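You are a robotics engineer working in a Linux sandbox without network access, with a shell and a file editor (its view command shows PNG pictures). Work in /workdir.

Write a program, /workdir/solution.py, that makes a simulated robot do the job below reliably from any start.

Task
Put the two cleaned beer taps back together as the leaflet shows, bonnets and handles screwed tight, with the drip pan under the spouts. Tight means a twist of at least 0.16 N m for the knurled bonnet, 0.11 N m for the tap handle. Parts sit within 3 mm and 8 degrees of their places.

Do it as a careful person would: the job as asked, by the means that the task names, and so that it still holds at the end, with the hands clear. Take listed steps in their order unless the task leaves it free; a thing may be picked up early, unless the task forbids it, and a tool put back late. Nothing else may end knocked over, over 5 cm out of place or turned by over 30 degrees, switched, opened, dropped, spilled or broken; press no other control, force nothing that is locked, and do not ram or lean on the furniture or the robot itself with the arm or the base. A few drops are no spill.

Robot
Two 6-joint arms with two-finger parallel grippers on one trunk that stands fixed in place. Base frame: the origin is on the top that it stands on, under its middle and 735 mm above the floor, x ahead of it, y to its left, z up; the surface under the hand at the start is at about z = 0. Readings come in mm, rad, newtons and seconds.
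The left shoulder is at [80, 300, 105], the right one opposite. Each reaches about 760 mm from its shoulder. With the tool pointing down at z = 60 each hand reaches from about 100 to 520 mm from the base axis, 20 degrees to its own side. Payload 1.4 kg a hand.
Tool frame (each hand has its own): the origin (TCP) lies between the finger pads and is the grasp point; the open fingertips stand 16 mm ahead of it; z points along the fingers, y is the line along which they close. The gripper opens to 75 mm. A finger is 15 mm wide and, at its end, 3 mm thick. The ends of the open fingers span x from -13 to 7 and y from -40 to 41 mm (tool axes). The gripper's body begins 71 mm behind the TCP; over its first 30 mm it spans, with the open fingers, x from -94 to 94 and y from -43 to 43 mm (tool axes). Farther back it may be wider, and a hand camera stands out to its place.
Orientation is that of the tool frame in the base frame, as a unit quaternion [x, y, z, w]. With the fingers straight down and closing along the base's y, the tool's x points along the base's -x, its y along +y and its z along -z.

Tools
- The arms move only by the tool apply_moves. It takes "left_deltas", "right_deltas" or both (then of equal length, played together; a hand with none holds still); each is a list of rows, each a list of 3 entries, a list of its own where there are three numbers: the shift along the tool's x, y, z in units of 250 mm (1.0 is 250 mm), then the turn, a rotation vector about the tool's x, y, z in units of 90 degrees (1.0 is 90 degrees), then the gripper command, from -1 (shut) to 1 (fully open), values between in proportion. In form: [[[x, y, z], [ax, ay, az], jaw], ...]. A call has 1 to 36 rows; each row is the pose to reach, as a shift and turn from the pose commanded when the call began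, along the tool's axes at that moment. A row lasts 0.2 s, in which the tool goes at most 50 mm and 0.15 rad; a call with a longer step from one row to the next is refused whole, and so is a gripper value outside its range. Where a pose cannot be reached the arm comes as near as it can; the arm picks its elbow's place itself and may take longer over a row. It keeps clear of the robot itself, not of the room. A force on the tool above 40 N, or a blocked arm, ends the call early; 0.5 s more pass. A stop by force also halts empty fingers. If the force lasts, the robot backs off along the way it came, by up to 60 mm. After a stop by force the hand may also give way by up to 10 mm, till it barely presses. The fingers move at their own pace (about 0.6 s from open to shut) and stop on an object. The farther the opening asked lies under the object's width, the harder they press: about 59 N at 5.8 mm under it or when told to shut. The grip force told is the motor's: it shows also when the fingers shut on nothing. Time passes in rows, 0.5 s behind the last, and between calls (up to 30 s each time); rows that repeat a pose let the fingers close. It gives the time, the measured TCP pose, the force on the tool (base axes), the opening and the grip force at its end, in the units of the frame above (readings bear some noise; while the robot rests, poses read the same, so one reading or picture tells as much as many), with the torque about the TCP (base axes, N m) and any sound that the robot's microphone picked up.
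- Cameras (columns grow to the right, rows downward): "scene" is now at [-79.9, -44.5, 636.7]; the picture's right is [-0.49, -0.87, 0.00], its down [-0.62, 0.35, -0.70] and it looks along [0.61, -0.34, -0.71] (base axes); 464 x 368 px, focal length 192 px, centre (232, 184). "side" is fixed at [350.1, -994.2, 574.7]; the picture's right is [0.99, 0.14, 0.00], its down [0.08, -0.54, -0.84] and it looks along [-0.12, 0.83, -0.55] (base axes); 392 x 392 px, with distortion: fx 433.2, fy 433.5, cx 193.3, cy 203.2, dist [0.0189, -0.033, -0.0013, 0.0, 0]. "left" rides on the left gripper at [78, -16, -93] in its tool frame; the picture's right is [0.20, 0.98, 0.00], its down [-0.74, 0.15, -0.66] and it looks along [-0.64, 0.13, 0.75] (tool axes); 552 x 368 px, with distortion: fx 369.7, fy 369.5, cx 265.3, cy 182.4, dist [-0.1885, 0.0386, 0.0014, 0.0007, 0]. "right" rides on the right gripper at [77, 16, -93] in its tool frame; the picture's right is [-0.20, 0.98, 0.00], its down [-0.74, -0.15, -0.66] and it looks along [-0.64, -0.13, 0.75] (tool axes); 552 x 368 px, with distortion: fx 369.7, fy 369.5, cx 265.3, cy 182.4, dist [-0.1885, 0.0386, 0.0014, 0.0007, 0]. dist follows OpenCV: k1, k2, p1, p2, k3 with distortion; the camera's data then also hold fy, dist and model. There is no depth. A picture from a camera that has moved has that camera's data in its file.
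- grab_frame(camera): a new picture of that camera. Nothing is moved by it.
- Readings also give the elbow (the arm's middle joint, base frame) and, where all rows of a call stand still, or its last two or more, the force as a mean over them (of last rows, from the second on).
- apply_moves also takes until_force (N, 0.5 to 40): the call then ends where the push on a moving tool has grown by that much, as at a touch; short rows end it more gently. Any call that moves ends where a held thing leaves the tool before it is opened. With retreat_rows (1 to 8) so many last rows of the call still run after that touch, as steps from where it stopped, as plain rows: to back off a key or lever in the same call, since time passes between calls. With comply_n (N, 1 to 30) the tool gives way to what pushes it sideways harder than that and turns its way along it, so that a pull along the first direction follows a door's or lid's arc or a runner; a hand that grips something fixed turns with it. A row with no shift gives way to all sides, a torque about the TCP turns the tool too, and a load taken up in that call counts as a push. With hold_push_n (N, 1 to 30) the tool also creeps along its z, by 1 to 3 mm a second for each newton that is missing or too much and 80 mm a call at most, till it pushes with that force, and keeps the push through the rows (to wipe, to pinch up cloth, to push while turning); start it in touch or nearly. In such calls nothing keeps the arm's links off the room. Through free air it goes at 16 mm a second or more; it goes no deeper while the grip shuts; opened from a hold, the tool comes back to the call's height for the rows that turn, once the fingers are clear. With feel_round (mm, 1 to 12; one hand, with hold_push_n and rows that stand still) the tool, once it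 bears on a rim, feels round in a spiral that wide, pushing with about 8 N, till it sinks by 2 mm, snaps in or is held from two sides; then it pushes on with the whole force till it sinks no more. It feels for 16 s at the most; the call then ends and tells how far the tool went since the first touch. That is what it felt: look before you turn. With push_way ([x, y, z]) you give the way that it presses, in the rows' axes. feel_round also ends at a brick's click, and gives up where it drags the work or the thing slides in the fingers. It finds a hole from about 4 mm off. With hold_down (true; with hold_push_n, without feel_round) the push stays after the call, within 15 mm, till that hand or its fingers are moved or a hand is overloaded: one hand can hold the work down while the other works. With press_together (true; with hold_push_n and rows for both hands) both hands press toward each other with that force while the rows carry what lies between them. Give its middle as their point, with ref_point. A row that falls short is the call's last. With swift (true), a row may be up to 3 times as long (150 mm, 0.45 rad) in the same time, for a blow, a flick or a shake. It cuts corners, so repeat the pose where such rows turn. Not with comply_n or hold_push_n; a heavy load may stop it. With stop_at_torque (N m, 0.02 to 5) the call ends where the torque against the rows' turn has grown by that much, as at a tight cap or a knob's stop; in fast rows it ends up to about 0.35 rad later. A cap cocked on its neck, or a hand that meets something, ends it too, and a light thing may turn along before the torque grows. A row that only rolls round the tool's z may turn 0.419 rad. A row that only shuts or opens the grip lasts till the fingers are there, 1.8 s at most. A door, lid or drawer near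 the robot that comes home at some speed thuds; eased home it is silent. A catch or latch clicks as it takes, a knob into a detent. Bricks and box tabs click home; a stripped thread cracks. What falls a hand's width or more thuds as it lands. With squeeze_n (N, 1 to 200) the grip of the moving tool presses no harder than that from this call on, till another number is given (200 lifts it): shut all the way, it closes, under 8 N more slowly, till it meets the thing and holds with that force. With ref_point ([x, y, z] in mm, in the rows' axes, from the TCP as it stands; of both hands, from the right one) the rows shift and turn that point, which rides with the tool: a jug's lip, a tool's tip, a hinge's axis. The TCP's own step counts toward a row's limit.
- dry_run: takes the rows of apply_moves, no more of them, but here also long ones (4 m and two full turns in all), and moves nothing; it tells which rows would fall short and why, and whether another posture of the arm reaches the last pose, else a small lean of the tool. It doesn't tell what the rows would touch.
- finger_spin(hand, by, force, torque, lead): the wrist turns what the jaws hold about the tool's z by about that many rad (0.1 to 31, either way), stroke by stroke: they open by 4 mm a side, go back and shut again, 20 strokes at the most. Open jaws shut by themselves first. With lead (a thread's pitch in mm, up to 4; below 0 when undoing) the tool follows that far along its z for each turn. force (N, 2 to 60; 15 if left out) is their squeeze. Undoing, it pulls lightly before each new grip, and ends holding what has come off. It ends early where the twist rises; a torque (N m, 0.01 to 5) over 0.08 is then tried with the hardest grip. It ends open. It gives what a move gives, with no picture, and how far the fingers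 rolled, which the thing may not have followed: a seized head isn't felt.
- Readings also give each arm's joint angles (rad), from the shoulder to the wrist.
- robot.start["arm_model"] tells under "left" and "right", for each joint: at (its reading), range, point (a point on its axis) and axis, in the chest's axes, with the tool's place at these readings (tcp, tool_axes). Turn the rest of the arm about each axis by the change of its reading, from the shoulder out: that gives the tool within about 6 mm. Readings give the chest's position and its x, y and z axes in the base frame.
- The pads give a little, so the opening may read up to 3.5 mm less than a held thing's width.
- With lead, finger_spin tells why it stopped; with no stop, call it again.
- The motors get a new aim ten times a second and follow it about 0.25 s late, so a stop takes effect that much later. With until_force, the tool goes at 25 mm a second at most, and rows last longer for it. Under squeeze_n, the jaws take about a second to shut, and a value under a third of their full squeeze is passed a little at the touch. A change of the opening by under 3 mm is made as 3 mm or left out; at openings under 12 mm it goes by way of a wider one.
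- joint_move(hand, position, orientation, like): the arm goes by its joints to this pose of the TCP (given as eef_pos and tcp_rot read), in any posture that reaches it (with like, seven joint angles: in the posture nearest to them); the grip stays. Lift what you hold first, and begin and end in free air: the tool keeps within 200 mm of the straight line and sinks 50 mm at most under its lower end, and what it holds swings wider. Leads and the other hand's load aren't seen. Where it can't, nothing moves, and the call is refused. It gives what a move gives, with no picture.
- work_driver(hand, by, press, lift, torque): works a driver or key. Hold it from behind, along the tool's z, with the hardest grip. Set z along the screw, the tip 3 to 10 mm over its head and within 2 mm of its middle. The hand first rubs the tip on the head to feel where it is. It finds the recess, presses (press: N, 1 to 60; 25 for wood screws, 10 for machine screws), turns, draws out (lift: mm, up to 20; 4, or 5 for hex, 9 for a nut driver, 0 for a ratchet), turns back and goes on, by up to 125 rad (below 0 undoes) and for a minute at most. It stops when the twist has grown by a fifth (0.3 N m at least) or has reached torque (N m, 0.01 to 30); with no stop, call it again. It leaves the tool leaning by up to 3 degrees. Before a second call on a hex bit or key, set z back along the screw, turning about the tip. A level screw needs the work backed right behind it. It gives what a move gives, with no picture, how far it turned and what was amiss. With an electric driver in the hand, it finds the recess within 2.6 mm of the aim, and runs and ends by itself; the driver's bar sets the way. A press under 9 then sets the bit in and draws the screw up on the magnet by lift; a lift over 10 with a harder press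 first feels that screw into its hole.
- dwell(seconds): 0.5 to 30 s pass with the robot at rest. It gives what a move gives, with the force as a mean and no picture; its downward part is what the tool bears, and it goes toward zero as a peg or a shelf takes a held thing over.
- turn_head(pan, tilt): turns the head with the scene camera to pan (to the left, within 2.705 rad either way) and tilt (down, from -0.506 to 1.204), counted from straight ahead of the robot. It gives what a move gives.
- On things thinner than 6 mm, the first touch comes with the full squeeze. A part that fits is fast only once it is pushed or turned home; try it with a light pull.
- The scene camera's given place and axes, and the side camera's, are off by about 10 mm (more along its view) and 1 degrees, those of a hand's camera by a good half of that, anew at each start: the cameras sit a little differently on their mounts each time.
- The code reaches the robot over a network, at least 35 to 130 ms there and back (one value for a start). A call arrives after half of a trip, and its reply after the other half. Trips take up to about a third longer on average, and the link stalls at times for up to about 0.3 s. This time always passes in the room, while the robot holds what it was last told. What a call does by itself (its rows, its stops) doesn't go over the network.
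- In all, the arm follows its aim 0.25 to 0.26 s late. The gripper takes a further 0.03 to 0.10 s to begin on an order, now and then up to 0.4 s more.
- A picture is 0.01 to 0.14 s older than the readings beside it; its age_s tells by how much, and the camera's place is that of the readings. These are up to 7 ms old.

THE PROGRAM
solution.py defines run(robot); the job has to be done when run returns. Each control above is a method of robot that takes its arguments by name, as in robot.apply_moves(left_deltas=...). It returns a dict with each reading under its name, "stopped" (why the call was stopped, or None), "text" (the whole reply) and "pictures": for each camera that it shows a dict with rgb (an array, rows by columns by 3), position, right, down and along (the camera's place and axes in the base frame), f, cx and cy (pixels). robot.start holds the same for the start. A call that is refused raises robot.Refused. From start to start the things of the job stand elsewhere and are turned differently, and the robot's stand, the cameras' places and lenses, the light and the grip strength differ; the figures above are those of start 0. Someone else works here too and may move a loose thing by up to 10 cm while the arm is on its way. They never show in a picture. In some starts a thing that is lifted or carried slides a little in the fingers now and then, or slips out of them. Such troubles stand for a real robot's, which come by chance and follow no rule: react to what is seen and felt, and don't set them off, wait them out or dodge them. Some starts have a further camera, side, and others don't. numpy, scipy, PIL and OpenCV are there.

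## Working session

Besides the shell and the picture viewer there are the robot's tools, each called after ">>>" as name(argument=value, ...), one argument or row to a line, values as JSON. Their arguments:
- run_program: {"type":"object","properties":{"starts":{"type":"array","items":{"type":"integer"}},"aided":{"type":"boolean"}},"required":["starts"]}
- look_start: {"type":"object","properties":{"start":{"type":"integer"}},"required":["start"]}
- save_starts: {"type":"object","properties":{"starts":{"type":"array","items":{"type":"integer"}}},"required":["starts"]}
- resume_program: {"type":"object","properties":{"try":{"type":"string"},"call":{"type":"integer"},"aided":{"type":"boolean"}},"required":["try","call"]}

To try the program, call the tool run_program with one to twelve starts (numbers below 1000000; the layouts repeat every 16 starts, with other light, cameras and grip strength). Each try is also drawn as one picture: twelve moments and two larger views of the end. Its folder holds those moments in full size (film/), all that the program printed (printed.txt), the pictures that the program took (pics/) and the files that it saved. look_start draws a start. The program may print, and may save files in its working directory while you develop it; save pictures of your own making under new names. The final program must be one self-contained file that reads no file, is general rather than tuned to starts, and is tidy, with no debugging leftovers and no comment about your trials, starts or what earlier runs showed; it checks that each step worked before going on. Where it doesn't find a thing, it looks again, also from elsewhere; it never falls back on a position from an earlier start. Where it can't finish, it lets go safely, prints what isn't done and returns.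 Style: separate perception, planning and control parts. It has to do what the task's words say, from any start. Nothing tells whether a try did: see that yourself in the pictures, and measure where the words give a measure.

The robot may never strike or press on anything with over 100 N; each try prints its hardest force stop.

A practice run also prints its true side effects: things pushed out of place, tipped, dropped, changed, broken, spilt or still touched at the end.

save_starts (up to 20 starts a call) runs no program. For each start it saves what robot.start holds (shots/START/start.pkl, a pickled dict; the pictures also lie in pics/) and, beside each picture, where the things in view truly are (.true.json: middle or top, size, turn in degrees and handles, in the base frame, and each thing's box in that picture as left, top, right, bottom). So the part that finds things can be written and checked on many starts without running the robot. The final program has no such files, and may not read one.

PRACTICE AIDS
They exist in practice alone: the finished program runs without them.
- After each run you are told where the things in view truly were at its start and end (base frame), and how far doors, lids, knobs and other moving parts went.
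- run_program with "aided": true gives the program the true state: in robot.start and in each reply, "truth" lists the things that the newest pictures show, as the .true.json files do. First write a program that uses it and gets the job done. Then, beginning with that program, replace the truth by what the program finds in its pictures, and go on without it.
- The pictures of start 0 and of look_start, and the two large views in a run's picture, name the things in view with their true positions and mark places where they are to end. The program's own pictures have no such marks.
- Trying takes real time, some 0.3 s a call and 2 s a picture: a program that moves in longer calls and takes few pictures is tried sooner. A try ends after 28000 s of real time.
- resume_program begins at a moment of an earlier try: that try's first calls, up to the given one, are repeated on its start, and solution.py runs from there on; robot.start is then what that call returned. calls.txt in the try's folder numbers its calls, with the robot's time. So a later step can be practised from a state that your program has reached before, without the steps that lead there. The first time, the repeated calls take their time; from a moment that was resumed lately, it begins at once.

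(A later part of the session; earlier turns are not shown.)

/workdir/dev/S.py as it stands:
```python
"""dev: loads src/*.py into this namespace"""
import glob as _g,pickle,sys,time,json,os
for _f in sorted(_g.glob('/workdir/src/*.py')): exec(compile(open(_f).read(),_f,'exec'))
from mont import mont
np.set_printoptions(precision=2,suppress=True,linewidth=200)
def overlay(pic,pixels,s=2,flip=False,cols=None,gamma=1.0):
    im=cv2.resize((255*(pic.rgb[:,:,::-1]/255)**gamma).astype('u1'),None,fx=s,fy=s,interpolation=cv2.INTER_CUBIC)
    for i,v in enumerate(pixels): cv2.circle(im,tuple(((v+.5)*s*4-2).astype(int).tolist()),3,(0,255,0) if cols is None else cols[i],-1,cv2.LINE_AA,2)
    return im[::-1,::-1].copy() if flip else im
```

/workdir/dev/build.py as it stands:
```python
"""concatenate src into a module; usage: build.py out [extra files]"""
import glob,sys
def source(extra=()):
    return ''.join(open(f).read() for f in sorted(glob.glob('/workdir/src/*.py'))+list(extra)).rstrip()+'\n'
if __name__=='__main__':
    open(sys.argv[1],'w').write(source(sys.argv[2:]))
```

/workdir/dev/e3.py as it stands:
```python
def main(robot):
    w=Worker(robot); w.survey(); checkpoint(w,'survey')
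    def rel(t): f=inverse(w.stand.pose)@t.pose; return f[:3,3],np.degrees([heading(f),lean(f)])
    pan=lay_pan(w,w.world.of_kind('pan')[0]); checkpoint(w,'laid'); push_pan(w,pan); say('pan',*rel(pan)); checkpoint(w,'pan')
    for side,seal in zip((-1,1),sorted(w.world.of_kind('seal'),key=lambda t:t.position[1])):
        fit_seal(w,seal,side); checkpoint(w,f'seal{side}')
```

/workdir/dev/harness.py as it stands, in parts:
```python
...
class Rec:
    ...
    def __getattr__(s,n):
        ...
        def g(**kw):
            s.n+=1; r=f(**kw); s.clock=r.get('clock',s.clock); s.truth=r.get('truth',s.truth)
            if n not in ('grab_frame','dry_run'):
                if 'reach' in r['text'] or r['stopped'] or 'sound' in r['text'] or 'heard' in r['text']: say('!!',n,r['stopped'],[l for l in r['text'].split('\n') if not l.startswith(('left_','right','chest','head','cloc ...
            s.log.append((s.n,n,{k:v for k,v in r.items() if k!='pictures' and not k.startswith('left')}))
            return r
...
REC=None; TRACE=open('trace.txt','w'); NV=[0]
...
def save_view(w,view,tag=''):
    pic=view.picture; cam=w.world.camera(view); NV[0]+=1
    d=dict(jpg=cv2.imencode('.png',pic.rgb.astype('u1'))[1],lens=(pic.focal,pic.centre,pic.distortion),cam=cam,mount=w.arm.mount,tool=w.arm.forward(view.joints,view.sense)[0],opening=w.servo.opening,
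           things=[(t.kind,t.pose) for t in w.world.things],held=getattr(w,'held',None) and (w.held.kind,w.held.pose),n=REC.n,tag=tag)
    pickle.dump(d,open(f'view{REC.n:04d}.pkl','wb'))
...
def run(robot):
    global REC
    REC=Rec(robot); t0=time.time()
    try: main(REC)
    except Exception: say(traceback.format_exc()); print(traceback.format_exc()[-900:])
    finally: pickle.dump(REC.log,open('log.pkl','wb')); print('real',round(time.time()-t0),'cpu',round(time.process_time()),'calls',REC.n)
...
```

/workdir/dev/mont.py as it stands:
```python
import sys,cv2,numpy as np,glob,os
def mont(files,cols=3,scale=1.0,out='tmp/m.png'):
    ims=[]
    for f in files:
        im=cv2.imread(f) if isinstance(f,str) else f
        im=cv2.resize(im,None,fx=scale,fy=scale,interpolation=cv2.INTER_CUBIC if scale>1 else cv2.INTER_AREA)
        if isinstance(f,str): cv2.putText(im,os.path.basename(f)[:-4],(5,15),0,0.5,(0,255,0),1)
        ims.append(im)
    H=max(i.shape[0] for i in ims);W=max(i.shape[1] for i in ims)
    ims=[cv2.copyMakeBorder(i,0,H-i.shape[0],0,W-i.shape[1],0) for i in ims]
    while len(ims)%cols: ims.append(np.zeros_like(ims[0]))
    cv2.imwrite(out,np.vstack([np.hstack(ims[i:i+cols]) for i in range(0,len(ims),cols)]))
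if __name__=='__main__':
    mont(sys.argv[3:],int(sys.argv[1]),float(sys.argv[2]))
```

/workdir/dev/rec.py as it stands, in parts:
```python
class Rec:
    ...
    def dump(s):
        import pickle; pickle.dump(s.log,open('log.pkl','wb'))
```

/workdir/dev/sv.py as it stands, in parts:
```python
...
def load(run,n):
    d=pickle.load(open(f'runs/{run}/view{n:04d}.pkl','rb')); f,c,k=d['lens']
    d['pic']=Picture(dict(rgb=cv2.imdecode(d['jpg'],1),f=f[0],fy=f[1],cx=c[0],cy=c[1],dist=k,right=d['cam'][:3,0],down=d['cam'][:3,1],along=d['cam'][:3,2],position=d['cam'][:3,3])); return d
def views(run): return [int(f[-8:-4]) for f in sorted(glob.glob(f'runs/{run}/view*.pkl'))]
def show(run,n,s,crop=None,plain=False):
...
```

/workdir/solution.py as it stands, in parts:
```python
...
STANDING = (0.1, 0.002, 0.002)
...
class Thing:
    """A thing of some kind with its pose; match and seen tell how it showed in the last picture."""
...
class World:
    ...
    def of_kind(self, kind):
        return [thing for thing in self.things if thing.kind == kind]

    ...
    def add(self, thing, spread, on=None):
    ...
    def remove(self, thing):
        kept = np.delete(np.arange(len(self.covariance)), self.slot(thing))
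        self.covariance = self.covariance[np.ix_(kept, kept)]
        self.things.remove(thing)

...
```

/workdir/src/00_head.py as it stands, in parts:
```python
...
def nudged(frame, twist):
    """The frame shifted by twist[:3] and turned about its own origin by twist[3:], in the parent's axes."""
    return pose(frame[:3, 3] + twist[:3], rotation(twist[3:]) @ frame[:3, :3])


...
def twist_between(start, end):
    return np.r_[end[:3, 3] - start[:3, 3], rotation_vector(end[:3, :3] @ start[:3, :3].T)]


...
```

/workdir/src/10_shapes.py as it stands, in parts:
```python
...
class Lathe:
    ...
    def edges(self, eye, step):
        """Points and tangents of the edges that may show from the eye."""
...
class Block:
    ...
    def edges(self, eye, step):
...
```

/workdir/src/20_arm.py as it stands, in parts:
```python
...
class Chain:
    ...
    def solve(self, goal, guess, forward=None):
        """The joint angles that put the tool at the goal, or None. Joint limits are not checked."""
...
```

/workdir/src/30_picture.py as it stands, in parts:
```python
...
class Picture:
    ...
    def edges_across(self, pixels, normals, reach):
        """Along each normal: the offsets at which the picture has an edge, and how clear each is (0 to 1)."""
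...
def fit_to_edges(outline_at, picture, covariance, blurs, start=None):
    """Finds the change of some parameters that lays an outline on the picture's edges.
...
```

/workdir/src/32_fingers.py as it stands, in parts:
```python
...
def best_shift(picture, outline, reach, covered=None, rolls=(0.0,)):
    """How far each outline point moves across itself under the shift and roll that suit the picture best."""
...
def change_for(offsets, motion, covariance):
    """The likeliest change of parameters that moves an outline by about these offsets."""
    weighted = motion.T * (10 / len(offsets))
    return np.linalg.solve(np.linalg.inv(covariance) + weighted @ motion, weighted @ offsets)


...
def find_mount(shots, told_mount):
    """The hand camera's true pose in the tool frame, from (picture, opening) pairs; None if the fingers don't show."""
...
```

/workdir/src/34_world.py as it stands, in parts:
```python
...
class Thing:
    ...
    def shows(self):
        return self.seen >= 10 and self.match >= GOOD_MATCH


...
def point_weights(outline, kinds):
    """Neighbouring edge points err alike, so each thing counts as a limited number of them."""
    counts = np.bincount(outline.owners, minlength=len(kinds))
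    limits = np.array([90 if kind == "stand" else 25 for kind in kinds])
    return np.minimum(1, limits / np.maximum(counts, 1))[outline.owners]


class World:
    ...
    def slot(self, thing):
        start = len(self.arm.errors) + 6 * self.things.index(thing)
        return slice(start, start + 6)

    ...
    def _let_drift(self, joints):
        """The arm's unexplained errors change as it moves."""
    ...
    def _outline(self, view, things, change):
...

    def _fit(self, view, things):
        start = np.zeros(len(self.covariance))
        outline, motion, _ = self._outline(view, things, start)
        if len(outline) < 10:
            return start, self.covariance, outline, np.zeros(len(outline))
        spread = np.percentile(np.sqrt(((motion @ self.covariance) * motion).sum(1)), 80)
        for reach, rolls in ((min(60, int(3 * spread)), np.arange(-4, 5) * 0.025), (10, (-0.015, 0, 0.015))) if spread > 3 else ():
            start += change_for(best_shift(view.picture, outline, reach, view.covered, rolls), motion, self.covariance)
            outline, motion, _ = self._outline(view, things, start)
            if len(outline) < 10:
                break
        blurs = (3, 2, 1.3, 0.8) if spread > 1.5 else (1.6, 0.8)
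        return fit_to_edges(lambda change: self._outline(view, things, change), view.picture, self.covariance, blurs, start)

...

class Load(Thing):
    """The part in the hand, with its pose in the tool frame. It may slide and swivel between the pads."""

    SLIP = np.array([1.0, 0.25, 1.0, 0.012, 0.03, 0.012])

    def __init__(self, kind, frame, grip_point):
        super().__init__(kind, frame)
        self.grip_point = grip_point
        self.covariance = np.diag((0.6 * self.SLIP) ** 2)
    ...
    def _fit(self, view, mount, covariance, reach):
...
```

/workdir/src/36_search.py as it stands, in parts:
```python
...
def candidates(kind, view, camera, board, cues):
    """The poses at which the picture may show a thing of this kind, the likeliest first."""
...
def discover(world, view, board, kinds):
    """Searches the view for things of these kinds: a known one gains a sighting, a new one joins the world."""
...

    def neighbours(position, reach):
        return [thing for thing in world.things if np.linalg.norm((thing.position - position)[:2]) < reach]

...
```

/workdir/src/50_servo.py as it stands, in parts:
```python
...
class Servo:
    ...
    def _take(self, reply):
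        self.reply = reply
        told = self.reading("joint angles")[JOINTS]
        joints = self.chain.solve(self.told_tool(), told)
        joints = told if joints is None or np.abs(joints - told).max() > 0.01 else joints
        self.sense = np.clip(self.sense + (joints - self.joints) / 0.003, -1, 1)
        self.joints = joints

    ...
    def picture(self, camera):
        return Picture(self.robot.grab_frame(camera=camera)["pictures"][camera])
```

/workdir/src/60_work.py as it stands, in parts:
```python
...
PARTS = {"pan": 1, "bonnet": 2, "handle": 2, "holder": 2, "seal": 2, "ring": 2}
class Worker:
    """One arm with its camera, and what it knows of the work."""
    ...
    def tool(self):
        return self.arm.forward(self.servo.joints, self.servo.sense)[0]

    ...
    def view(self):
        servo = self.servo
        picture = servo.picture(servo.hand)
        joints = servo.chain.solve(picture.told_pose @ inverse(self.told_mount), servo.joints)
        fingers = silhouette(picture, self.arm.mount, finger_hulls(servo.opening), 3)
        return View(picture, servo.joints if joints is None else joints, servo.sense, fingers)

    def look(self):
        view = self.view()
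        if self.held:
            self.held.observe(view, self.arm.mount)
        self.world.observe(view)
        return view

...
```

```bash
cd /workdir && ls runs/012_start0 | head -20; ls runs/012_start0/pics | head -12; cat runs/012_start0/pics/$(ls runs/012_start0/pics | grep json | grep -v true | sed -n 6p); python - <<'EOF'
import pickle
L=pickle.load(open('/workdir/runs/012_start0/log.pkl','rb')); print(L[8][:2],list(L[8][2].keys())); print(L[8][2]['truth'][:2])
EOF
ls shots/0; head -12 runs/012_start0/calls.txt
```

```text
calls.txt
ck_laid.pkl
ck_pan.pkl
ck_seal-1.pkl
ck_seal1.pkl
ck_survey.pkl
film
film.png
log.pkl
pics
printed.txt
solution.py
trace.txt
view0009.pkl
view0011.pkl
view0013.pkl
view0015.pkl
view0017.pkl
view0019.pkl
view0021.pkl
000_left.json
000_left.png
000_right.json
000_right.png
000_scene.json
000_scene.png
000_side.json
000_side.png
004_right.json
004_right.png
006_right.json
006_right.png
{"position": [119.1, -397.5, 285.9], "right": [0.9793, 0.1932, 0.0604], "down": [0.0568, -0.5486, 0.8342], "along": [0.1942, -0.8135, -0.5482], "f": 369.7, "cx": 265.3, "cy": 182.4, "fy": 369.5, "dist": [-0.1885, 0.0386, 0.0014, 0.0007, 0], "model": "radial", "age_s": 0.041}(9, 'grab_frame') ['stopped', 'text', 'taken', 'truth']
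[{'name': 'tap seal', 'centre': [280.0, -100.0, 19.0], 'size': [18.0, 18.0, 4.0], 'yaw': -90.0, 'tilt': 0, 'foot_top_z': [17.0, 21.0]}, {'name': 'tap lever', 'centre': [355.0, -100.0, 42.0], 'size': [17.0, 17.0, 62.0], 'yaw': -90.0, 'tilt': 0, 'foot_top_z': [11.0, 73.0]}]
pics
start.pkl
1 5.0 s apply_moves
2 6.2 s apply_moves
3 6.3 s grab_frame
4 7.9 s apply_moves
5 8.0 s grab_frame
6 9.4 s apply_moves
7 9.4 s grab_frame
8 14.3 s apply_moves
9 14.4 s grab_frame
10 16.5 s apply_moves
11 16.6 s grab_frame
12 19.1 s apply_moves
```

```bash
cd /workdir && PYTHONPATH=$PYTHONPATH:dev python dev/sv.py 012_start0 2 1.3 9,11
```

```text
(no output)
```

View /workdir/tmp/m.png

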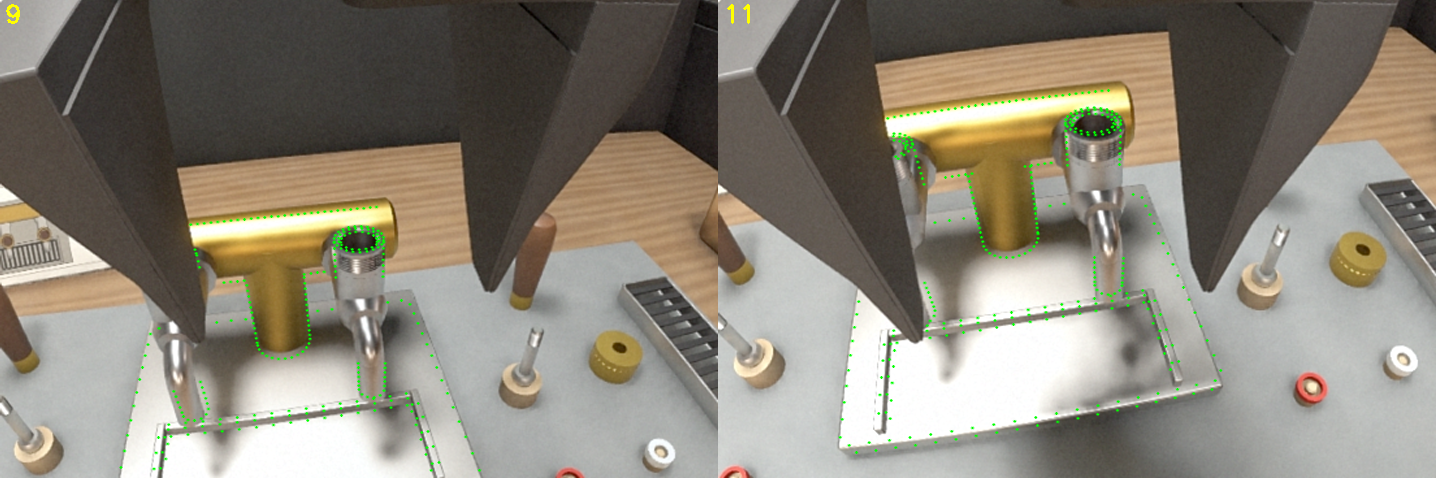

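```bash
cd /workdir && cat > dev/replay.py <<'EOF'
"""offline replay of a run's readings and pictures"""
from S import *
import os
class Tape:
    def __init__(s,run):
        s.run=run; s.log=pickle.load(open(f'runs/{run}/log.pkl','rb'))
        p=f'runs/{run}/start.pkl'; s.start=pickle.load(open(p if os.path.exists(p) else f'shots/{run.split("start")[1]}/start.pkl','rb'))
        s.Refused=Exception; s.i=0
    def pic(s,n,cam='right'):
        b=f'runs/{s.run}/pics/{n+1:03d}_{cam}'; d=json.load(open(b+'.json')); d['rgb']=cv2.imread(b+'.png')[:,:,::-1]; return d
    def grab_frame(s,camera): return {'pictures':{camera:s.pic(s.n,camera)}}
    def frames(s,w,last=10**9):
        for n,name,r in s.log:
            if n>last: return
            s.n=n
            if name=='grab_frame': yield n
            elif 'right_eef_pos' in r: w.servo._take(r)
def survey(run,verbose=True,last=35):
    t=Tape(run); w=Worker(t); shots=[]; k=0; out=[]
    for n in t.frames(w,last):
        if len(shots)<3:
            shots.append((w.servo.picture('right'),w.servo.opening))
            if len(shots)==3: w.arm.mount=find_mount(shots,w.told_mount)
            continue
        t0=time.time(); b=w.tool(); v=w.look(); t1=time.time()
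        if 0<k<14: discover(w.world,v,w.board,PARTS)
        k+=1; out.append(w.stand.match if w.stand.seen>60 else np.nan)
        if verbose: print(n,f'{t1-t0:.2f}',(twist_between(b,w.tool())*[1,1,1,1e3,1e3,1e3]).round(1),w.stand.seen,' '.join(f'{x.kind[:2]}{x.match*100:.0f}' for x in w.world.things if x.seen>=10))
    return w,out
if __name__=='__main__':
    for run in sys.argv[2:]:
        w,out=survey(run,last=int(sys.argv[1]))
        print({k:(w.arm.errors[s]*np.where(w.arm.spread[s]<.1,1e3,1)).round(1).tolist() for k,s in w.arm.slot.items()})
EOF
python - <<'EOF'
p='/workdir/src/30_picture.py'; s=open(p).read()
s+='''def search_edges(picture, outline, motion, weights, covariance, starts=150):
    """The change of parameters, sought from many starts a few pixels apart, that lays an outline on the most edges."""
    values, vectors = np.linalg.eigh(covariance)
    root = vectors * np.sqrt(np.maximum(values, 0))
    _, sizes, ways = np.linalg.svd(motion @ root / np.sqrt(len(motion)), full_matrices=False)
    ways, sizes = root @ ways[sizes > 0.25].T, sizes[sizes > 0.25]
    basis, rows, reach = motion @ ways, np.arange(len(motion)), 20
    offsets, clarity = picture.edges_across(outline.pixels, outline.normals, reach + 0.5)
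    steps = np.arange(-reach, reach + 0.1, 0.5)
    trials = np.random.default_rng(0).normal(size=(starts, len(sizes))) * np.minimum(1, 3.5 / sizes) * np.linspace(0, 1.4, starts)[:, None]
    products = (basis[:, :, None] * basis[:, None]).reshape(len(basis), -1)
    for blur in (2.0, 1.3, 0.8):
        kernel = np.exp(-0.5 * ((steps[:, None] - steps) / blur) ** 2)
        total = clarity @ kernel
        nearest, trust = (clarity * offsets) @ kernel / np.maximum(total, 1e-9), weights[:, None] * total / (total + 0.15)
        for _ in range(5):
            columns = np.clip(np.round((trials @ basis.T + reach) * 2).astype(int), 0, len(steps) - 1)
            trusted = trust[rows, columns]
            information = (trusted @ products).reshape(starts, len(sizes), len(sizes)) + np.eye(len(sizes))
            trials = np.linalg.solve(information, ((trusted * nearest[rows, columns]) @ basis)[..., None])[..., 0]
    return ways @ trials[(trusted.sum(1) - 0.1 * (trials ** 2).sum(1)).argmax()]


'''
open(p,'w').write(s)
p='/workdir/src/34_world.py'; s=open(p).read()
a=s.index("    def _fit(self, view, things):"); b=s.index("class Load")
s=s[:a]+'''    def _fit(self, view, things, covariance):
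        """The score of the best fit under this covariance, and what fit_to_edges tells of it."""
        def outline_at(change):
            return self._outline(view, things, change)

        start = np.zeros(len(covariance))
        outline, motion, weights = outline_at(start)
        spread = np.percentile(np.sqrt(((motion @ covariance) * motion).sum(1)), 80) if len(outline) >= 10 else 0
        for reach, rolls in ((min(60, int(3 * spread)), np.arange(-4, 5) * 0.025), (10, (-0.015, 0, 0.015))) if spread > 5 else ():
            if len(outline) >= 10:
                start += change_for(best_shift(view.picture, outline, reach, view.covered, rolls), motion, covariance)
                outline, motion, weights = outline_at(start)
        for _ in range(int(spread > 1.5) + int(spread > 5)):
            if len(outline) >= 10:
                start += search_edges(view.picture, outline, motion, weights, covariance)
                outline, motion, weights = outline_at(start)
        change, covariance, outline, trust = fit_to_edges(outline_at, view.picture, covariance, (1.4, 0.8), start)
        weights = point_weights(outline, [thing.kind for thing in things])
        return trust @ weights / (weights.sum() + 5), change, covariance, outline, trust

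    def _doubted(self):
        """The covariance if the arm's errors were much less well known than the pictures so far suggest."""
        covariance, count = self.covariance.copy(), len(self.arm.errors)
        covariance[:count, :count] += np.diag((0.25 * self.arm.spread) ** 2)
        return covariance

    def observe(self, view, things=None):
        """Corrects the estimate by the edges of these things. Those that don't fit the picture are left out."""
        self._let_drift(view.joints)
        things = list(self.things if things is None else things)
        fit = self._fit(view, things, self.covariance)
        if fit[0] < 0.68 and len(fit[3]) > 100:
            fit = max(fit, self._fit(view, things, self._doubted()), key=lambda each: each[0] + 0.04 * (each is fit))
        while True:
            _, change, covariance, outline, trust = fit
            for index, thing in enumerate(things):
                own = outline.owners == index
                thing.seen, thing.match = own.sum(), trust[own].mean() if own.any() else 0.0
            fitting = [thing for thing in things if thing.seen < 10 or thing.shows()]
            if len(fitting) == len(things):
                break
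            if not fitting:
                return
            things = fitting
            fit = self._fit(view, things, self.covariance)
        self.arm.errors = self.arm.errors + change[:len(self.arm.errors)]
        for thing in self.things:
            thing.pose = nudged(thing.pose, change[self.slot(thing)])
        self.covariance = (covariance + covariance.T) / 2


'''+s[b:]
open(p,'w').write(s)
EOF
cd /workdir && PYTHONPATH=$PYTHONPATH:dev python dev/replay.py 35 012_start0 010_start0
```

```text
Traceback (most recent call last):
  File "/workdir/dev/replay.py", line 32, in <module>
    w,out=survey(run,last=int(sys.argv[1]))
          ~~~~~~^^^^^^^^^^^^^^^^^^^^^^^^^^^
  File "/workdir/dev/replay.py", line 25, in survey
    t0=time.time(); b=w.tool(); v=w.look(); t1=time.time()
                                  ~~~~~~^^
  File "/workdir/src/60_work.py", line 44, in look
    view = self.view()
  File "/workdir/src/60_work.py", line 38, in view
    picture = servo.picture(servo.hand)
  File "/workdir/src/50_servo.py", line 92, in picture
    return Picture(self.robot.grab_frame(camera=camera)["pictures"][camera])
                   ~~~~~~~~~~~~~~~~~~~~~^^^^^^^^^^^^^^^
  File "/workdir/dev/replay.py", line 11, in grab_frame
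    def grab_frame(s,camera): return {'pictures':{camera:s.pic(s.n,camera)}}
                                                         ~~~~~^^^^^^^^^^^^
  File "/workdir/dev/replay.py", line 10, in pic
    b=f'runs/{s.run}/pics/{n+1:03d}_{cam}'; d=json.load(open(b+'.json')); d['rgb']=cv2.imread(b+'.png')[:,:,::-1]; return d
                                                        ~~~~^^^^^^^^^^^
FileNotFoundError: [Errno 2] No such file or directory: 'runs/012_start0/pics/010_right.json'
```

```bash
cd /workdir && ls runs/012_start0/pics | grep right.png | tr '\n' ' '; ls runs/010_start0/pics | grep right.png | tr '\n' ' '
```

```text
000_right.png 004_right.png 006_right.png 008_right.png 011_right.png 013_right.png 015_right.png 018_right.png 020_right.png 022_right.png 025_right.png 027_right.png 029_right.png 032_right.png 034_right.png 036_right.png 039_right.png 041_right.png 044_right.png 046_right.png 049_right.png 053_right.png 055_right.png 059_right.png 061_right.png 068_right.png 076_right.png 079_right.png 081_right.png 083_right.png 092_right.png 095_right.png 097_right.png 099_right.png 103_right.png 111_right.png 114_right.png 117_right.png 119_right.png 121_right.png 130_right.png 132_right.png 134_right.png 136_right.png 140_right.png 147_right.png 150_right.png 000_right.png 004_right.png 006_right.png 008_right.png 011_right.png 013_right.png 015_right.png 018_right.png 020_right.png 022_right.png 025_right.png 027_right.png 030_right.png 032_right.png 034_right.png 037_right.png 039_right.png 041_right.png 044_right.png 046_right.png 049_right.png 063_right.png 065_right.png 078_right.png 
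```

```bash
cd /workdir && python - <<'EOF'
p='dev/replay.py'; s=open(p).read()
s=s.replace("""        b=f'runs/{s.run}/pics/{n+1:03d}_{cam}'; d=""","""        p=f'runs/{s.run}/pic{n:04d}.pkl'
        if os.path.exists(p):
            d=pickle.load(open(p,'rb')); d['rgb']=cv2.imdecode(d['rgb'],1); return d
        import glob
        k=[m for m,name,_ in s.log if name=='grab_frame'].index(n); b=sorted(glob.glob(f'runs/{s.run}/pics/*_{cam}.png'))[k+1][:-4]; d=""")
open(p,'w').write(s)
p='dev/harness.py'; s=open(p).read()
s=s.replace("""            s.log.append(""","""            if n=='grab_frame':
                d=dict(r['pictures'][kw['camera']]); d['rgb']=cv2.imencode('.png',np.asarray(d['rgb']))[1]; pickle.dump(d,open(f'pic{s.n:04d}.pkl','wb'))
            s.log.append(""")
s=s.replace("d=dict(jpg=cv2.imencode('.png',pic.rgb.astype('u1'))[1],lens","d=dict(joints=view.joints,sense=view.sense,lens")
s=s.replace("    REC=Rec(robot); t0=time.time()\n","    REC=Rec(robot); t0=time.time(); pickle.dump(dict(robot.start),open('start.pkl','wb'))\n")
open(p,'w').write(s)
p='dev/sv.py'; s=open(p).read()
s=s.replace("f,c,k=d['lens']\n","f,c,k=d['lens']\n    if 'jpg' not in d: d['jpg']=pickle.load(open(f'runs/{run}/pic{n:04d}.pkl','rb'))['rgb']\n")
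open(p,'w').write(s)
EOF
PYTHONPATH=$PYTHONPATH:dev python dev/replay.py 35 012_start0 010_start0; df -h /workdir | tail -1; du -sh runs
```

```text
9 0.92 [ -0.8  -6.7   0.7 -43.9  26.1  -5.4] 352 st77
11 0.06 [ -6.9  -2.1   0.8 -15.6   3.  -62. ] 439 st78 pa69 bo83 ha85 ho79 ho80 se83 ri84
13 0.07 [-0.6 -0.5  0.2 -3.4 -1.1  2.2] 402 st72 ho80 ho80 bo84 ha84
15 0.07 [-0.3 -0.7  0.3  0.2 -1.5  2.9] 307 st76 ha85 ho80 bo83 se84 ri81
17 0.07 [-0.  -0.1  0.   0.1 -1.   2. ] 214 st75 ha84 ho80 bo84 se82 ri78
19 0.04 [-0.5  0.  -0.   0.5  3.4  3.8] 107 st77 ho84 bo84 se84 ri79
21 0.04 [ 0.1  0.1 -0.1 -1.   0.2 -0.9] 254 st79 ha85 ho79 bo84 se82 ri80
23 0.06 [-0.1  0.2  0.1  0.8  0.3 -0.5] 449 st75 ha85 ho81 bo83 se83 ri82
25 0.06 [-0.4  0.1 -0.3  0.4  1.4 -0.4] 266 st77 pa69 bo84 ho79 ri82 ha85 pa82
27 0.07 [ 0.3  0.3  0.4 -1.1 -0.3  1.4] 121 st73 pa65 bo84 ho78 ri81 ha84 pa82
29 0.03 [-0.5  0.1 -0.1 -0.2  2.1 -0.5] 8 pa64 bo82 ho76 ri83 ha84 pa80
31 0.08 [ 0.7 -0.3  0.3 -2.7 -0.6 -0.6] 59 st81 pa55 bo82 ho77 se80 ri79 pa79
33 0.07 [-0.8  0.3  0.2 -0.   1.5  0.4] 180 st77 pa46 bo84 ho75 se80 ri80 ha84 pa80 pa62
35 0.07 [ 0.4  0.2  0.2 -0.3 -1.7  0.2] 399 st74 pa73 bo83 ho83 se82 ri81 ha85 pa83 pa63
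{'offset': [0.1, -1.1, -4.4, 47.0, 64.8, 48.7], 'gain': [3.5, 0.9, -1.5, -0.4, -3.8, 0.6], 'sag': [0.5, -0.1, 1.2], 'play': [-2.5, -0.4, -0.5, -1.5, -1.6, -1.4], 'stretch': [0.4, 0.3], 'base': [-13.0, 5.2, -6.9], 'mount': [-0.4, 0.2, -0.9, 2.6, 0.7, 0.8], 'drift': [0.4, -0.2, 0.1, 0.0, 0.2, 0.3]}
9 1.00 [ -0.8  -6.8   0.4 -44.9  29.   -5.6] 352 st77
11 0.06 [ -8.9   1.1   1.3 -10.    3.1 -59.3] 445 st77 pa68 bo83 ho81 ho83 se83 ri84
13 0.07 [-1.  -1.1  0.9 -0.1 -3.6 -1.4] 409 st74 ho81 ho77 bo83 ha84 ho61
15 0.04 [ 0.  -0.6  0.8  1.5 -2.7  4.4] 306 st76 ho81 bo84 ho53 ha85 ri82
17 0.07 [ 0.  -0.3  0.2 -1.4 -3.   4.5] 197 st76 ho82 bo84 ha84 ri81 se84
19 0.05 [ 0.  -0.1  0.2  2.2 -1.4  2.9] 101 st78 ho84 bo84 ri80 se85
21 0.13 [-0.4  0.5 -0.5 -1.5  2.7  1.5] 261 st78 ho82 bo84 ho24 ha84 ri81 se82
23 0.05 [ 0.1  0.   0.1 -0.5 -0.6 -1.6] 456 st74 ho81 bo83 ha85 ri82 se83
25 0.06 [-0.5  0.1 -0.3  0.9  1.6  0.4] 264 st75 pa63 bo84 ho80 ri80 ha85 pa81
27 0.04 [ 0.2  0.2  0.4 -0.8 -1.3  0.7] 122 st72 pa64 bo82 ho74 ri84 ha84 pa74
29 0.04 [-0.4 -0.  -0.2 -0.1  0.6 -1.1] 7 pa59 bo82 ha84 pa72
31 0.04 [ 0.5 -0.3 -0.2 -2.2  0.9 -0.3] 49 st80 pa54 bo81 ho75 se80 ri81 pa78
33 0.05 [-0.9  0.5 -0.1  3.   2.8  0.6] 187 st76 pa58 bo83 ho81 se82 ri81 ha84 pa78 pa66
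35 0.06 [ 0.4 -0.3  0.3 -0.6 -1.8 -0.5] 415 st76 pa62 bo84 ho80 se81 ri84 ha85 pa84 pa83
{'offset': [3.0, -1.2, -0.0, 47.5, 62.8, 50.0], 'gain': [5.2, 0.9, -0.7, -1.1, -3.2, -2.2], 'sag': [0.4, -0.1, 0.8], 'play': [-3.3, -0.4, -0.1, -1.0, -1.3, -0.8], 'stretch': [0.5, -0.1], 'base': [-12.3, 4.5, -7.9], 'mount': [-0.7, 0.3, -0.6, 3.3, -2.0, 0.6], 'drift': [-0.2, 0.2, 0.2, -0.0, -0.2, 0.1]}
/dev/vda        252G  1.9G   80G   3% /
312M	runs
```

```bash
cd /workdir && python - <<'EOF'
import pickle
L=pickle.load(open('/workdir/runs/012_start0/log.pkl','rb'))
for n in (56,62,93,124):
    print(n,[t for t in L[n-1][2]['truth'] if t['name'] in ('tap seal','drip pan','tap stand') and t['centre'][2]>25])
EOF
PYTHONPATH=$PYTHONPATH:dev python dev/sv.py 012_start0 4 2 84,90,93,121 tip plain
```

```text
56 [{'name': 'drip pan', 'centre': [299.0, -271.0, 36.0], 'size': [150.0, 50.0, 18.0], 'yaw': 90.0, 'tilt': 3, 'foot_top_z': [23.0, 49.0]}, {'name': 'tap stand', 'centre': [377.0, -266.0, 77.0], 'size': [210.0, 170.0, 136.0], 'yaw': -90.0, 'tilt': 0, 'foot_top_z': [9.0, 145.0]}]
62 [{'name': 'drip pan', 'centre': [329.0, -270.0, 36.0], 'size': [150.0, 50.0, 18.0], 'yaw': 90.0, 'tilt': 3, 'foot_top_z': [23.0, 49.0]}, {'name': 'tap stand', 'centre': [377.0, -266.0, 77.0], 'size': [210.0, 170.0, 136.0], 'yaw': -90.0, 'tilt': 0, 'foot_top_z': [9.0, 145.0]}]
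93 [{'name': 'tap seal', 'centre': [369.0, -315.0, 138.0], 'size': [18.0, 18.0, 4.0], 'yaw': -88.0, 'tilt': 68, 'foot_top_z': [127.0, 150.0]}, {'name': 'drip pan', 'centre': [329.0, -270.0, 36.0], 'size': [150.0, 50.0, 18.0], 'yaw': 90.0, 'tilt': 3, 'foot_top_z': [23.0, 49.0]}, {'name': 'tap stand', 'centre': [377.0, -266.0, 77.0], 'size': [210.0, 170.0, 136.0], 'yaw': -90.0, 'tilt': 0, 'foot_top_z': [9.0, 145.0]}]
124 [{'name': 'tap seal', 'centre': [376.0, -222.0, 147.0], 'size': [18.0, 18.0, 4.0], 'yaw': -119.0, 'tilt': 0, 'foot_top_z': [145.0, 149.0]}, {'name': 'tap seal', 'centre': [370.0, -315.0, 137.0], 'size': [18.0, 18.0, 4.0], 'yaw': -67.0, 'tilt': 55, 'foot_top_z': [128.0, 146.0]}, {'name': 'drip pan', 'centre': [329.0, -270.0, 36.0], 'size': [150.0, 50.0, 18.0], 'yaw': 90.0, 'tilt': 3, 'foot_top_z': [23.0, 49.0]}, {'name': 'tap stand', 'centre': [377.0, -266.0, 77.0], 'size': [210.0, 170.0, 136.0], 'yaw': -90.0, 'tilt': 0, 'foot_top_z': [9.0, 145.0]}]
```

View /workdir/tmp/m.png

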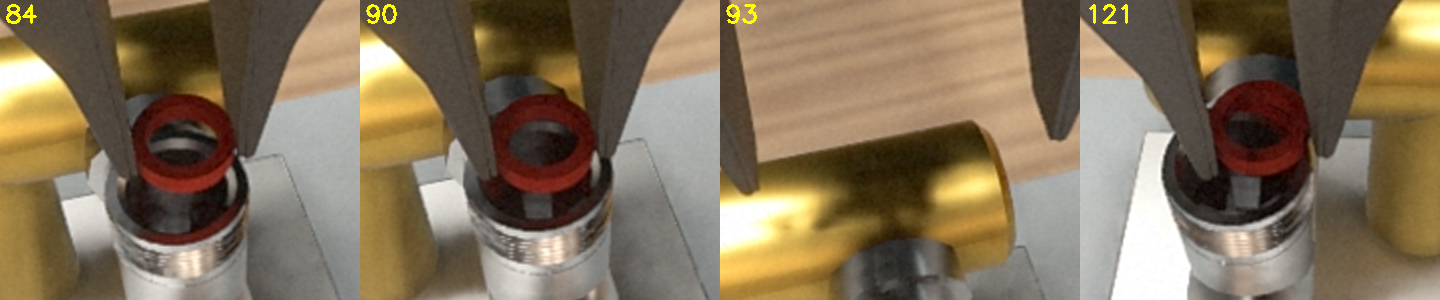

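```bash
cd /workdir && python - <<'EOF'
p='src/36_search.py'; s=open(p).read()
a=s.index("    def neighbours(position, reach):")
s=s[:a]+'''    def near(things, position, reach):
        return [thing for thing in things if np.linalg.norm((thing.position - position)[:2]) < reach]

    for kind in kinds:
        for frame in candidates(kind, view, camera, board, cues):
            known = [thing for thing in near(world.of_kind(kind), frame[:3, 3], 8) if thing.shows()]
            if not known:
                height = 4.0 if kind in ("seal", "ring") else STANDING[0]
                new = world.add(Thing(kind, frame), (4, 4, height, *STANDING[1:], 0.06 if kind == "pan" else 1e-3))
                world.observe(view, [new])
                rivals = near([thing for thing in world.things if thing is not new], new.position, 70 if kind == "pan" else 18)
                rivals = [thing for thing in rivals if thing.kind == kind or (kind != "pan" and thing.kind != "stand")]
                wins = new.shows() and new.match > max([0.7] + [thing.match + 0.04 for thing in rivals])
                for thing in rivals if wins else [new]:
                    world.remove(thing)
                known = [new] if wins else []
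            for thing in known:
                thing.sightings += 1


'''
open(p,'w').write(s)
EOF
PYTHONPATH=$PYTHONPATH:dev python dev/replay.py 35 012_start0 010_start0 | cut -d']' -f2 | cut -c1-80; python dev/build.py solution.py dev/harness.py dev/e3.py
```

```text
 352 st77
 439 st78 bo83 ha85 ho79 ho80 se83 ri84
 402 st72 ho80 ho80 bo84 ha84
 307 st76 ha85 ho80 bo83 se84 ri81
 214 st75 ha84 ho80 bo84 se82 ri78
 107 st77 ho84 bo84 se84 ri79
 254 st79 ha85 ho79 bo84 se82 ri80
 449 st75 ha85 ho81 bo83 se83 ri82
 267 st78 bo83 ho79 ri82 ha85 pa81
 121 st74 bo84 ho78 ri81 ha84 pa82
 8 bo80 ho74 ri83 ha84 pa80
 59 st80 bo82 ho76 se80 ri79 pa79
 180 st77 bo83 ho75 se80 ri80 ha84 pa81
 402 st75 bo84 ho83 se82 ri82 ha85 pa83
, 'gain': [4.1, 1.1, -1.3, -0.4, -2.9, 0.1
 352 st77
 445 st77 bo83 ho81 ho83 se83 ri84
 409 st73 ho82 ho77 bo83 ha84
 306 st77 ho81 bo84 ha85 ri84
 198 st76 ho82 bo83 ha84 ri81 se84
 101 st78 ho84 bo84 ri80 se85
 261 st78 ho82 bo84 ha84 ri81 se82
 456 st74 ho81 bo83 ha85 ri82 se83
 264 st75 bo84 ho80 ri80 ha85 pa81
 122 st72 bo82 ho74 ri84 ha84 pa74
 7 bo82 ha84 pa73
 49 st80 bo81 ho76 se80 ri81 pa77
 179 st76 bo83 ho81 se82 ri81 ha84 pa79
 416 st76 bo84 ho80 se81 ri84 ha85 pa84
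, 'gain': [5.3, 0.8, -0.6, -1.1, -3.3, -1.8
```

>>> run_program(
  starts=[0,1],
  aided=true,
)

```text
start 0: the program ran to its end; ended at 181 s after 104 calls; force stops 0; side effects: none; picture: runs/013_start0/film.png
truly, at the start (base frame, mm): tap seal middle [280.0, -100.0, 19.0], turned -90.0 degrees; tap lever middle [355.0, -100.0, 42.0], turned -90.0 degrees; bearing ring middle [280.0, -35.0, 20.0], turned -90.0 degrees; tap seal middle [280.0, -420.0, 19.0], turned -90.0 degrees; tap lever middle [355.0, -420.0, 42.0], turned 0.0 degrees; bearing ring middle [280.0, -485.0, 20.0], turned -90.0 degrees; drip pan middle [350.0, -570.0, 18.0], turned 0.0 degrees; knurled bonnet middle [360.0, -20.0, 19.0], turned -90.0 degrees; tap handle middle [440.0, -60.0, 53.0], turned -90.0 degrees; knurled bonnet middle [360.0, -500.0, 19.0], turned -90.0 degrees; tap handle middle [440.0, -460.0, 53.0], turned -90.0 degrees; wash basket middle [355.0, 302.0, 50.0], turned 0.0 degrees; tap leaflet middle [641.0, 87.0, 133.0], turned -84.0 degrees; tap board middle [350.0, -260.0, 13.0], turned -90.0 degrees; tap stand middle [377.0, -266.0, 77.0], turned -90.0 degrees; small wooden bin middle [425.0, -790.0, 38.0], turned -90.0 degrees
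truly, at the end (base frame, mm): tap seal middle [280.0, -101.0, 19.0], turned -92.0 degrees; tap lever middle [355.0, -100.0, 42.0], turned -90.0 degrees; bearing ring middle [280.0, -35.0, 20.0], turned -90.0 degrees; tap seal middle [370.0, -314.0, 133.0], turned -84.0 degrees; tap lever middle [355.0, -420.0, 42.0], turned 0.0 degrees; bearing ring middle [280.0, -485.0, 20.0], turned -90.0 degrees; drip pan middle [280.0, -268.0, 27.0], turned 90.0 degrees; knurled bonnet middle [360.0, -20.0, 19.0], turned -90.0 degrees; tap handle middle [440.0, -60.0, 53.0], turned -90.0 degrees; knurled bonnet middle [360.0, -500.0, 19.0], turned -90.0 degrees; tap handle middle [440.0, -460.0, 53.0], turned -90.0 degrees; wash basket middle [355.0, 302.0, 50.0], turned 0.0 degrees; tap board middle [350.0, -260.0, 13.0], turned -90.0 degrees; tap stand middle [378.0, -266.0, 77.0], turned -90.0 degrees; tap leaflet middle [641.0, 87.0, 133.0], turned -84.0 degrees
ck survey 35
ck laid 58
ck pan 66
ck seal-1 93
Traceback (most recent call last):
  File "solution.py", line 1584, in run
    try: main(REC)
         ~~~~^^^^^
  File "solution.py", line 1601, in main
    fit_seal(w,seal,side); checkpoint(w,f'seal{side}')
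    ~~~~~~~~^^^^^^^^^^^^^
  File "solution.py", line 1502, in fit_seal
    worker.slide(shifted(worker.tool(), UP * 20))
    ~~~~~~~~~~~~^^^^^^^^^^^^^^^^^^^^^^^^^^^^^^^^^
  File "solution.py", line 1333, in slide
    self.servo.play(self.servo.leading(self.line(tool, step)))
    ~~~~~~~~~~~~~~~^^^^^^^^^^^^^^^^^^^^^^^^^^^^^^^^^^^^^^^^^^^
  File "solution.py", line 1218, in play
    raise Trouble(f"the arm stopped: {self.reply['stopped']}")
<run_path>.Trouble: the arm stopped: stopped in row 4 (right hand): the held thing left the tool; the commanded pose is now the measured one

real 175 cpu 15 calls 104

start 1: the program ran to its end; ended at 213 s after 124 calls; force stops 0; side effects: none; picture: runs/013_start1/film.png
truly, at the start (base frame, mm): tap seal middle [280.0, -100.0, 19.0], turned -90.0 degrees; tap lever middle [355.0, -100.0, 42.0], turned -90.0 degrees; bearing ring middle [280.0, -35.0, 20.0], turned -90.0 degrees; tap seal middle [280.0, -420.0, 19.0], turned -90.0 degrees; tap lever middle [355.0, -420.0, 42.0], turned 0.0 degrees; bearing ring middle [280.0, -485.0, 20.0], turned -90.0 degrees; drip pan middle [350.0, -570.0, 18.0], turned 0.0 degrees; knurled bonnet middle [360.0, -20.0, 19.0], turned -90.0 degrees; tap handle middle [440.0, -60.0, 53.0], turned -90.0 degrees; knurled bonnet middle [360.0, -500.0, 19.0], turned -90.0 degrees; tap handle middle [440.0, -460.0, 53.0], turned -90.0 degrees; wash basket middle [355.0, 302.0, 50.0], turned 0.0 degrees; tap leaflet middle [648.0, 58.0, 133.0], turned -88.0 degrees; tap board middle [350.0, -260.0, 13.0], turned -90.0 degrees; tap stand middle [380.0, -260.0, 77.0], turned -90.0 degrees; small wooden bin middle [425.0, -790.0, 38.0], turned -90.0 degrees
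truly, at the end (base frame, mm): tap seal middle [373.0, -212.0, 133.0], turned -120.0 degrees; tap lever middle [355.0, -100.0, 42.0], turned -90.0 degrees; bearing ring middle [280.0, -35.0, 20.0], turned -90.0 degrees; tap seal middle [373.0, -308.0, 133.0], turned -63.0 degrees; tap lever middle [355.0, -420.0, 42.0], turned 0.0 degrees; bearing ring middle [280.0, -485.0, 20.0], turned -90.0 degrees; drip pan middle [285.0, -262.0, 28.0], turned 90.0 degrees; knurled bonnet middle [360.0, -20.0, 19.0], turned -90.0 degrees; tap handle middle [440.0, -60.0, 53.0], turned -90.0 degrees; knurled bonnet middle [360.0, -500.0, 19.0], turned -90.0 degrees; tap handle middle [440.0, -460.0, 53.0], turned -90.0 degrees; wash basket middle [355.0, 302.0, 50.0], turned 0.0 degrees; tap stand middle [380.0, -260.0, 77.0], turned -90.0 degrees; tap board middle [350.0, -260.0, 13.0], turned -90.0 degrees; tap leaflet middle [648.0, 58.0, 133.0], turned -88.0 degrees
ck survey 35
ck laid 54
ck pan 62
ck seal-1 92
ck seal1 124
real 205 cpu 16 calls 124
```

```bash
cd /workdir && cat > dev/tr.py <<'EOF'
"""trace excerpt: tr.py run from to [grep]"""
import sys,re
for l in open(f'runs/{sys.argv[1]}/trace.txt'):
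    m=re.match(r'\[(\d+)\|',l)
    if m and int(sys.argv[2])<=int(m[1])<=int(sys.argv[3]) and (len(sys.argv)<5 or re.search(sys.argv[4],l)):
        l=re.sub(r' (bo|ha|ho|ri)\d\d','',l.rstrip()) if 'look' in l else l.rstrip()
        print(re.sub(r'\[ +','[',re.sub(r' +',' ',l))[:200])
EOF
python dev/tr.py 013_start0 36 200; echo; python dev/tr.py 013_start1 36 200 'glide|trim|dip|pan|!!'
```

```text
[37|46] look [344.9 -598.4 90.6] corr [-0.3 -1.7 -0.1 -2.6 -0.4 4. ] pa73
[39|49] look [326.1 -575.3 38.3] corr [-0.4 0.5 -1.3 2.3 2.3 -1.5] pa71
[40|52] glide err [0.9 -2.2 -0.9 -4.1 -5.8 3.9] F [-6.2 5.1 -2.1]
[41|52] look [330.3 -577.4 25. ] corr [0.6 -0.4 1. -2.7 -4.1 -1.1] pa70
[46|66] trim 5 [0.54, -0.72, 0.34]
[47|69] grip (0, 25) 49.8 22.3
[48|69] look [329.9 -578.2 22.3] corr [0. 0.1 -0.3 1.5 -0.9 -0.1] held [-1.1 0.1 22.4] [0.8 -0. -57.3] 0.8 87
[50|71] look [328.8 -577.3 45.2] corr [-0. 0.2 -0.8 1.1 0.3 0.7] held [-1.3 0.1 22.5] [0.8 -0. -57.3] 0.8 89
[53|81] look [230.1 -273.3 58.3] corr [-1.8 -0.8 -1.6 -0.2 7.9 -2.8] st74 se80 held [-1.9 0.1 22.8] [0.8 -0.1 -57.3] 0.8 87
[55|84] look [265.4 -274.9 42.2] corr [-0.5 0.1 -0.3 0. 1.7 1.4] st76 held [-2.2 0. 22.9] [0.8 -0.1 -57.3] 0.81 88
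[56|90] glide err [7.1 2. 5.5 7.3 -31.6 0.8] F [0.7 1.3 -1.9]
[57|91] grip (57,) 56.9 0.9
[58|94] CHECKPOINT laid call 58
[60|96] look [243.4 -271.5 70.9] corr [0.6 -0.1 0.6 -1.6 -2.3 0.6] st76 se80 pa45
[61|99] grip (0, 10) 0.0 0.0
[63|109] glide err [30.4 5.3 -0.3 20.3 -116. 2.9] F [-14.1 1.8 14.3]
[66|112] look [259.6 -271.2 81.8] corr [0. -0.1 -0.1 0.6 0.3 -1.6] st70 se79 pa33
[66|112] pan [-47.2 0. 13. ] [90. 0.]
[66|112] CHECKPOINT pan call 66
[68|120] look [260.1 -425.5 80.6] corr [-0.6 1. -0.3 3.5 0.6 -0.4] st71 se82 pa57
[70|121] look [259.6 -424.6 36.5] corr [0.4 -0.8 0.4 -2.6 -1.4 0.1] st76 se81
[71|125] glide err [2.3 -0.5 1.2 -1.9 -5.4 -2.2] F [0.7 -1. 0.8]
[72|125] look [263.8 -425.9 22.9] corr [0.1 -0.3 -0.6 -2. 1.2 1.3] st76 se81
[74|130] trim 2 [0.19, -0.2, -0.11]
[75|132] grip (0, 3) 16.9 6.5
[76|132] look [266.2 -426. 24.7] corr [0.4 -0.1 -0.3 -1.4 -0.3 0.6] st78 held [1.7 -0. 18.5] [-4.6 0.3 -57.1] 0.8 86
[78|134] look [266.2 -426.1 44.2] corr [-0.1 -0. -0.2 0. 1. 0.1] st77 held [3.4 -0.1 19.1] [-3.8 0.9 -57.2] 0.81 89
[80|137] look [327. -320.7 183.4] corr [-0.2 -0.1 0.3 -0.3 -0.8 -0.1] st78 pa59 held [3.6 -0. 18.7] [-3.9 1.1 -57.2] 0.79 88
[82|139] look [358.3 -322.9 166.1] corr [-0.4 0.9 -0.4 0.6 2.4 1.3] st80 held [4. -0. 18.4] [-4.4 1.1 -57.1] 0.78 88
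[85|148] trim 2 [0.19, 0.05, 1.38]
[86|148] look [360.2 -323.9 157.1] corr [0.2 -1.1 0. -0.6 -1.1 -3.4] st80 held [4. -0. 18.2] [-4.5 1. -57.1] 0.75 88
[88|154] trim 2 [0.11, -0.01, 0.75]
[89|157] dip 5.5 at [-8.4 -48. 134.6] F [-2.7 0.5 0. ]
[90|157] look [361.3 -322.7 153.2] corr [0. 0.4 0.1 0.6 -0.2 1.1] st79 held [4.1 0. 18.2] [-4.6 1. -57.1] 0.76 88
[91|158] grip (26,) 25.7 0.1
[93|160] look [391.1 -325.3 176.3] corr [0.1 -0.1 0.2 0.4 -0.4 0.4] st82 se78
[93|160] CHECKPOINT seal-1 call 93
[95|166] look [271.6 -110.1 78.7] corr [-0.6 -0.4 -0.1 -0.8 0.3 -1. ] st68 se83 pa43
[97|167] look [270.7 -110.7 36.9] corr [-0.3 0.1 -0.4 -1.3 0.2 3.9] st67 se82 pa14
[98|171] glide err [1.4 1.5 2.3 3.2 -0.8 -3.1] F [-0.6 -1.5 -1.5]
[99|171] look [272.3 -109.4 22.9] corr [0.6 -0.7 -0.1 -0.2 -0.2 -2.5] st68 se81
[101|176] trim 2 [-0.12, -0.1, -0.18]
[102|179] grip (0, 3) 16.7 7.2
[103|179] look [273. -107.4 25.2] corr [-0.1 -0.2 -0.3 -0.5 0.6 -0.4] st66 held [1.6 0. 18.5] [-4.8 0.3 -57.1] 0.78 83
[104|181] !! apply_moves stopped in row 4 (right hand): the held thing left the tool; the commanded pose is now the measured one ['stopped in row 4 (right hand): the held thing left the tool; the comm
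[104|181] Traceback (most recent call last):

[40|52] glide err [2.8 -1.1 0.8 -8.7 -6.5 3.5] F [-0.3 -0.7 0.2]
[42|54] trim 1 [0.1, -0.36, 0.84]
[52|77] glide err [5.9 2.3 5. 5.3 -28.5 0.8] F [-3. -0.5 -2.5]
[59|96] glide err [30.6 3.7 -0.2 10.8 -115.1 -0.4] F [-15.8 3.7 16.8]
[62|99] pan [-47.2 0. 13. ] [90. 0.]
[62|99] CHECKPOINT pan call 62
[67|111] glide err [1.2 -1.1 -0.1 -1.2 -3.2 -3.4] F [-1.5 2.4 -0.6]
[72|123] trim 4 [0.03, -0.2, 0.12]
[81|134] trim 0 [0.16, -0.38, -0.72]
[87|148] trim 5 [0.14, -0.33, -0.66]
[88|151] dip 5.5 at [-8.9 -47.4 136.1] F [-2.1 0.8 0.2]
[97|165] glide err [1.2 1.7 0.5 2.4 -4.2 -2. ] F [-1.4 -1.4 -1.7]
[103|178] trim 5 [0.14, -0.07, 0.73]
[113|193] trim 1 [0.58, 0.35, 1.15]
[119|207] trim 5 [0.22, -0.15, 0.63]
[120|210] dip 5.5 at [-8.7 47.8 134.7] F [-2.1 0.2 0.6]
```

```bash
cd /workdir && PYTHONPATH=$PYTHONPATH:dev python dev/sv.py 013_start1 2 1.2 49,51,56,62
```

```text
(no output)
```

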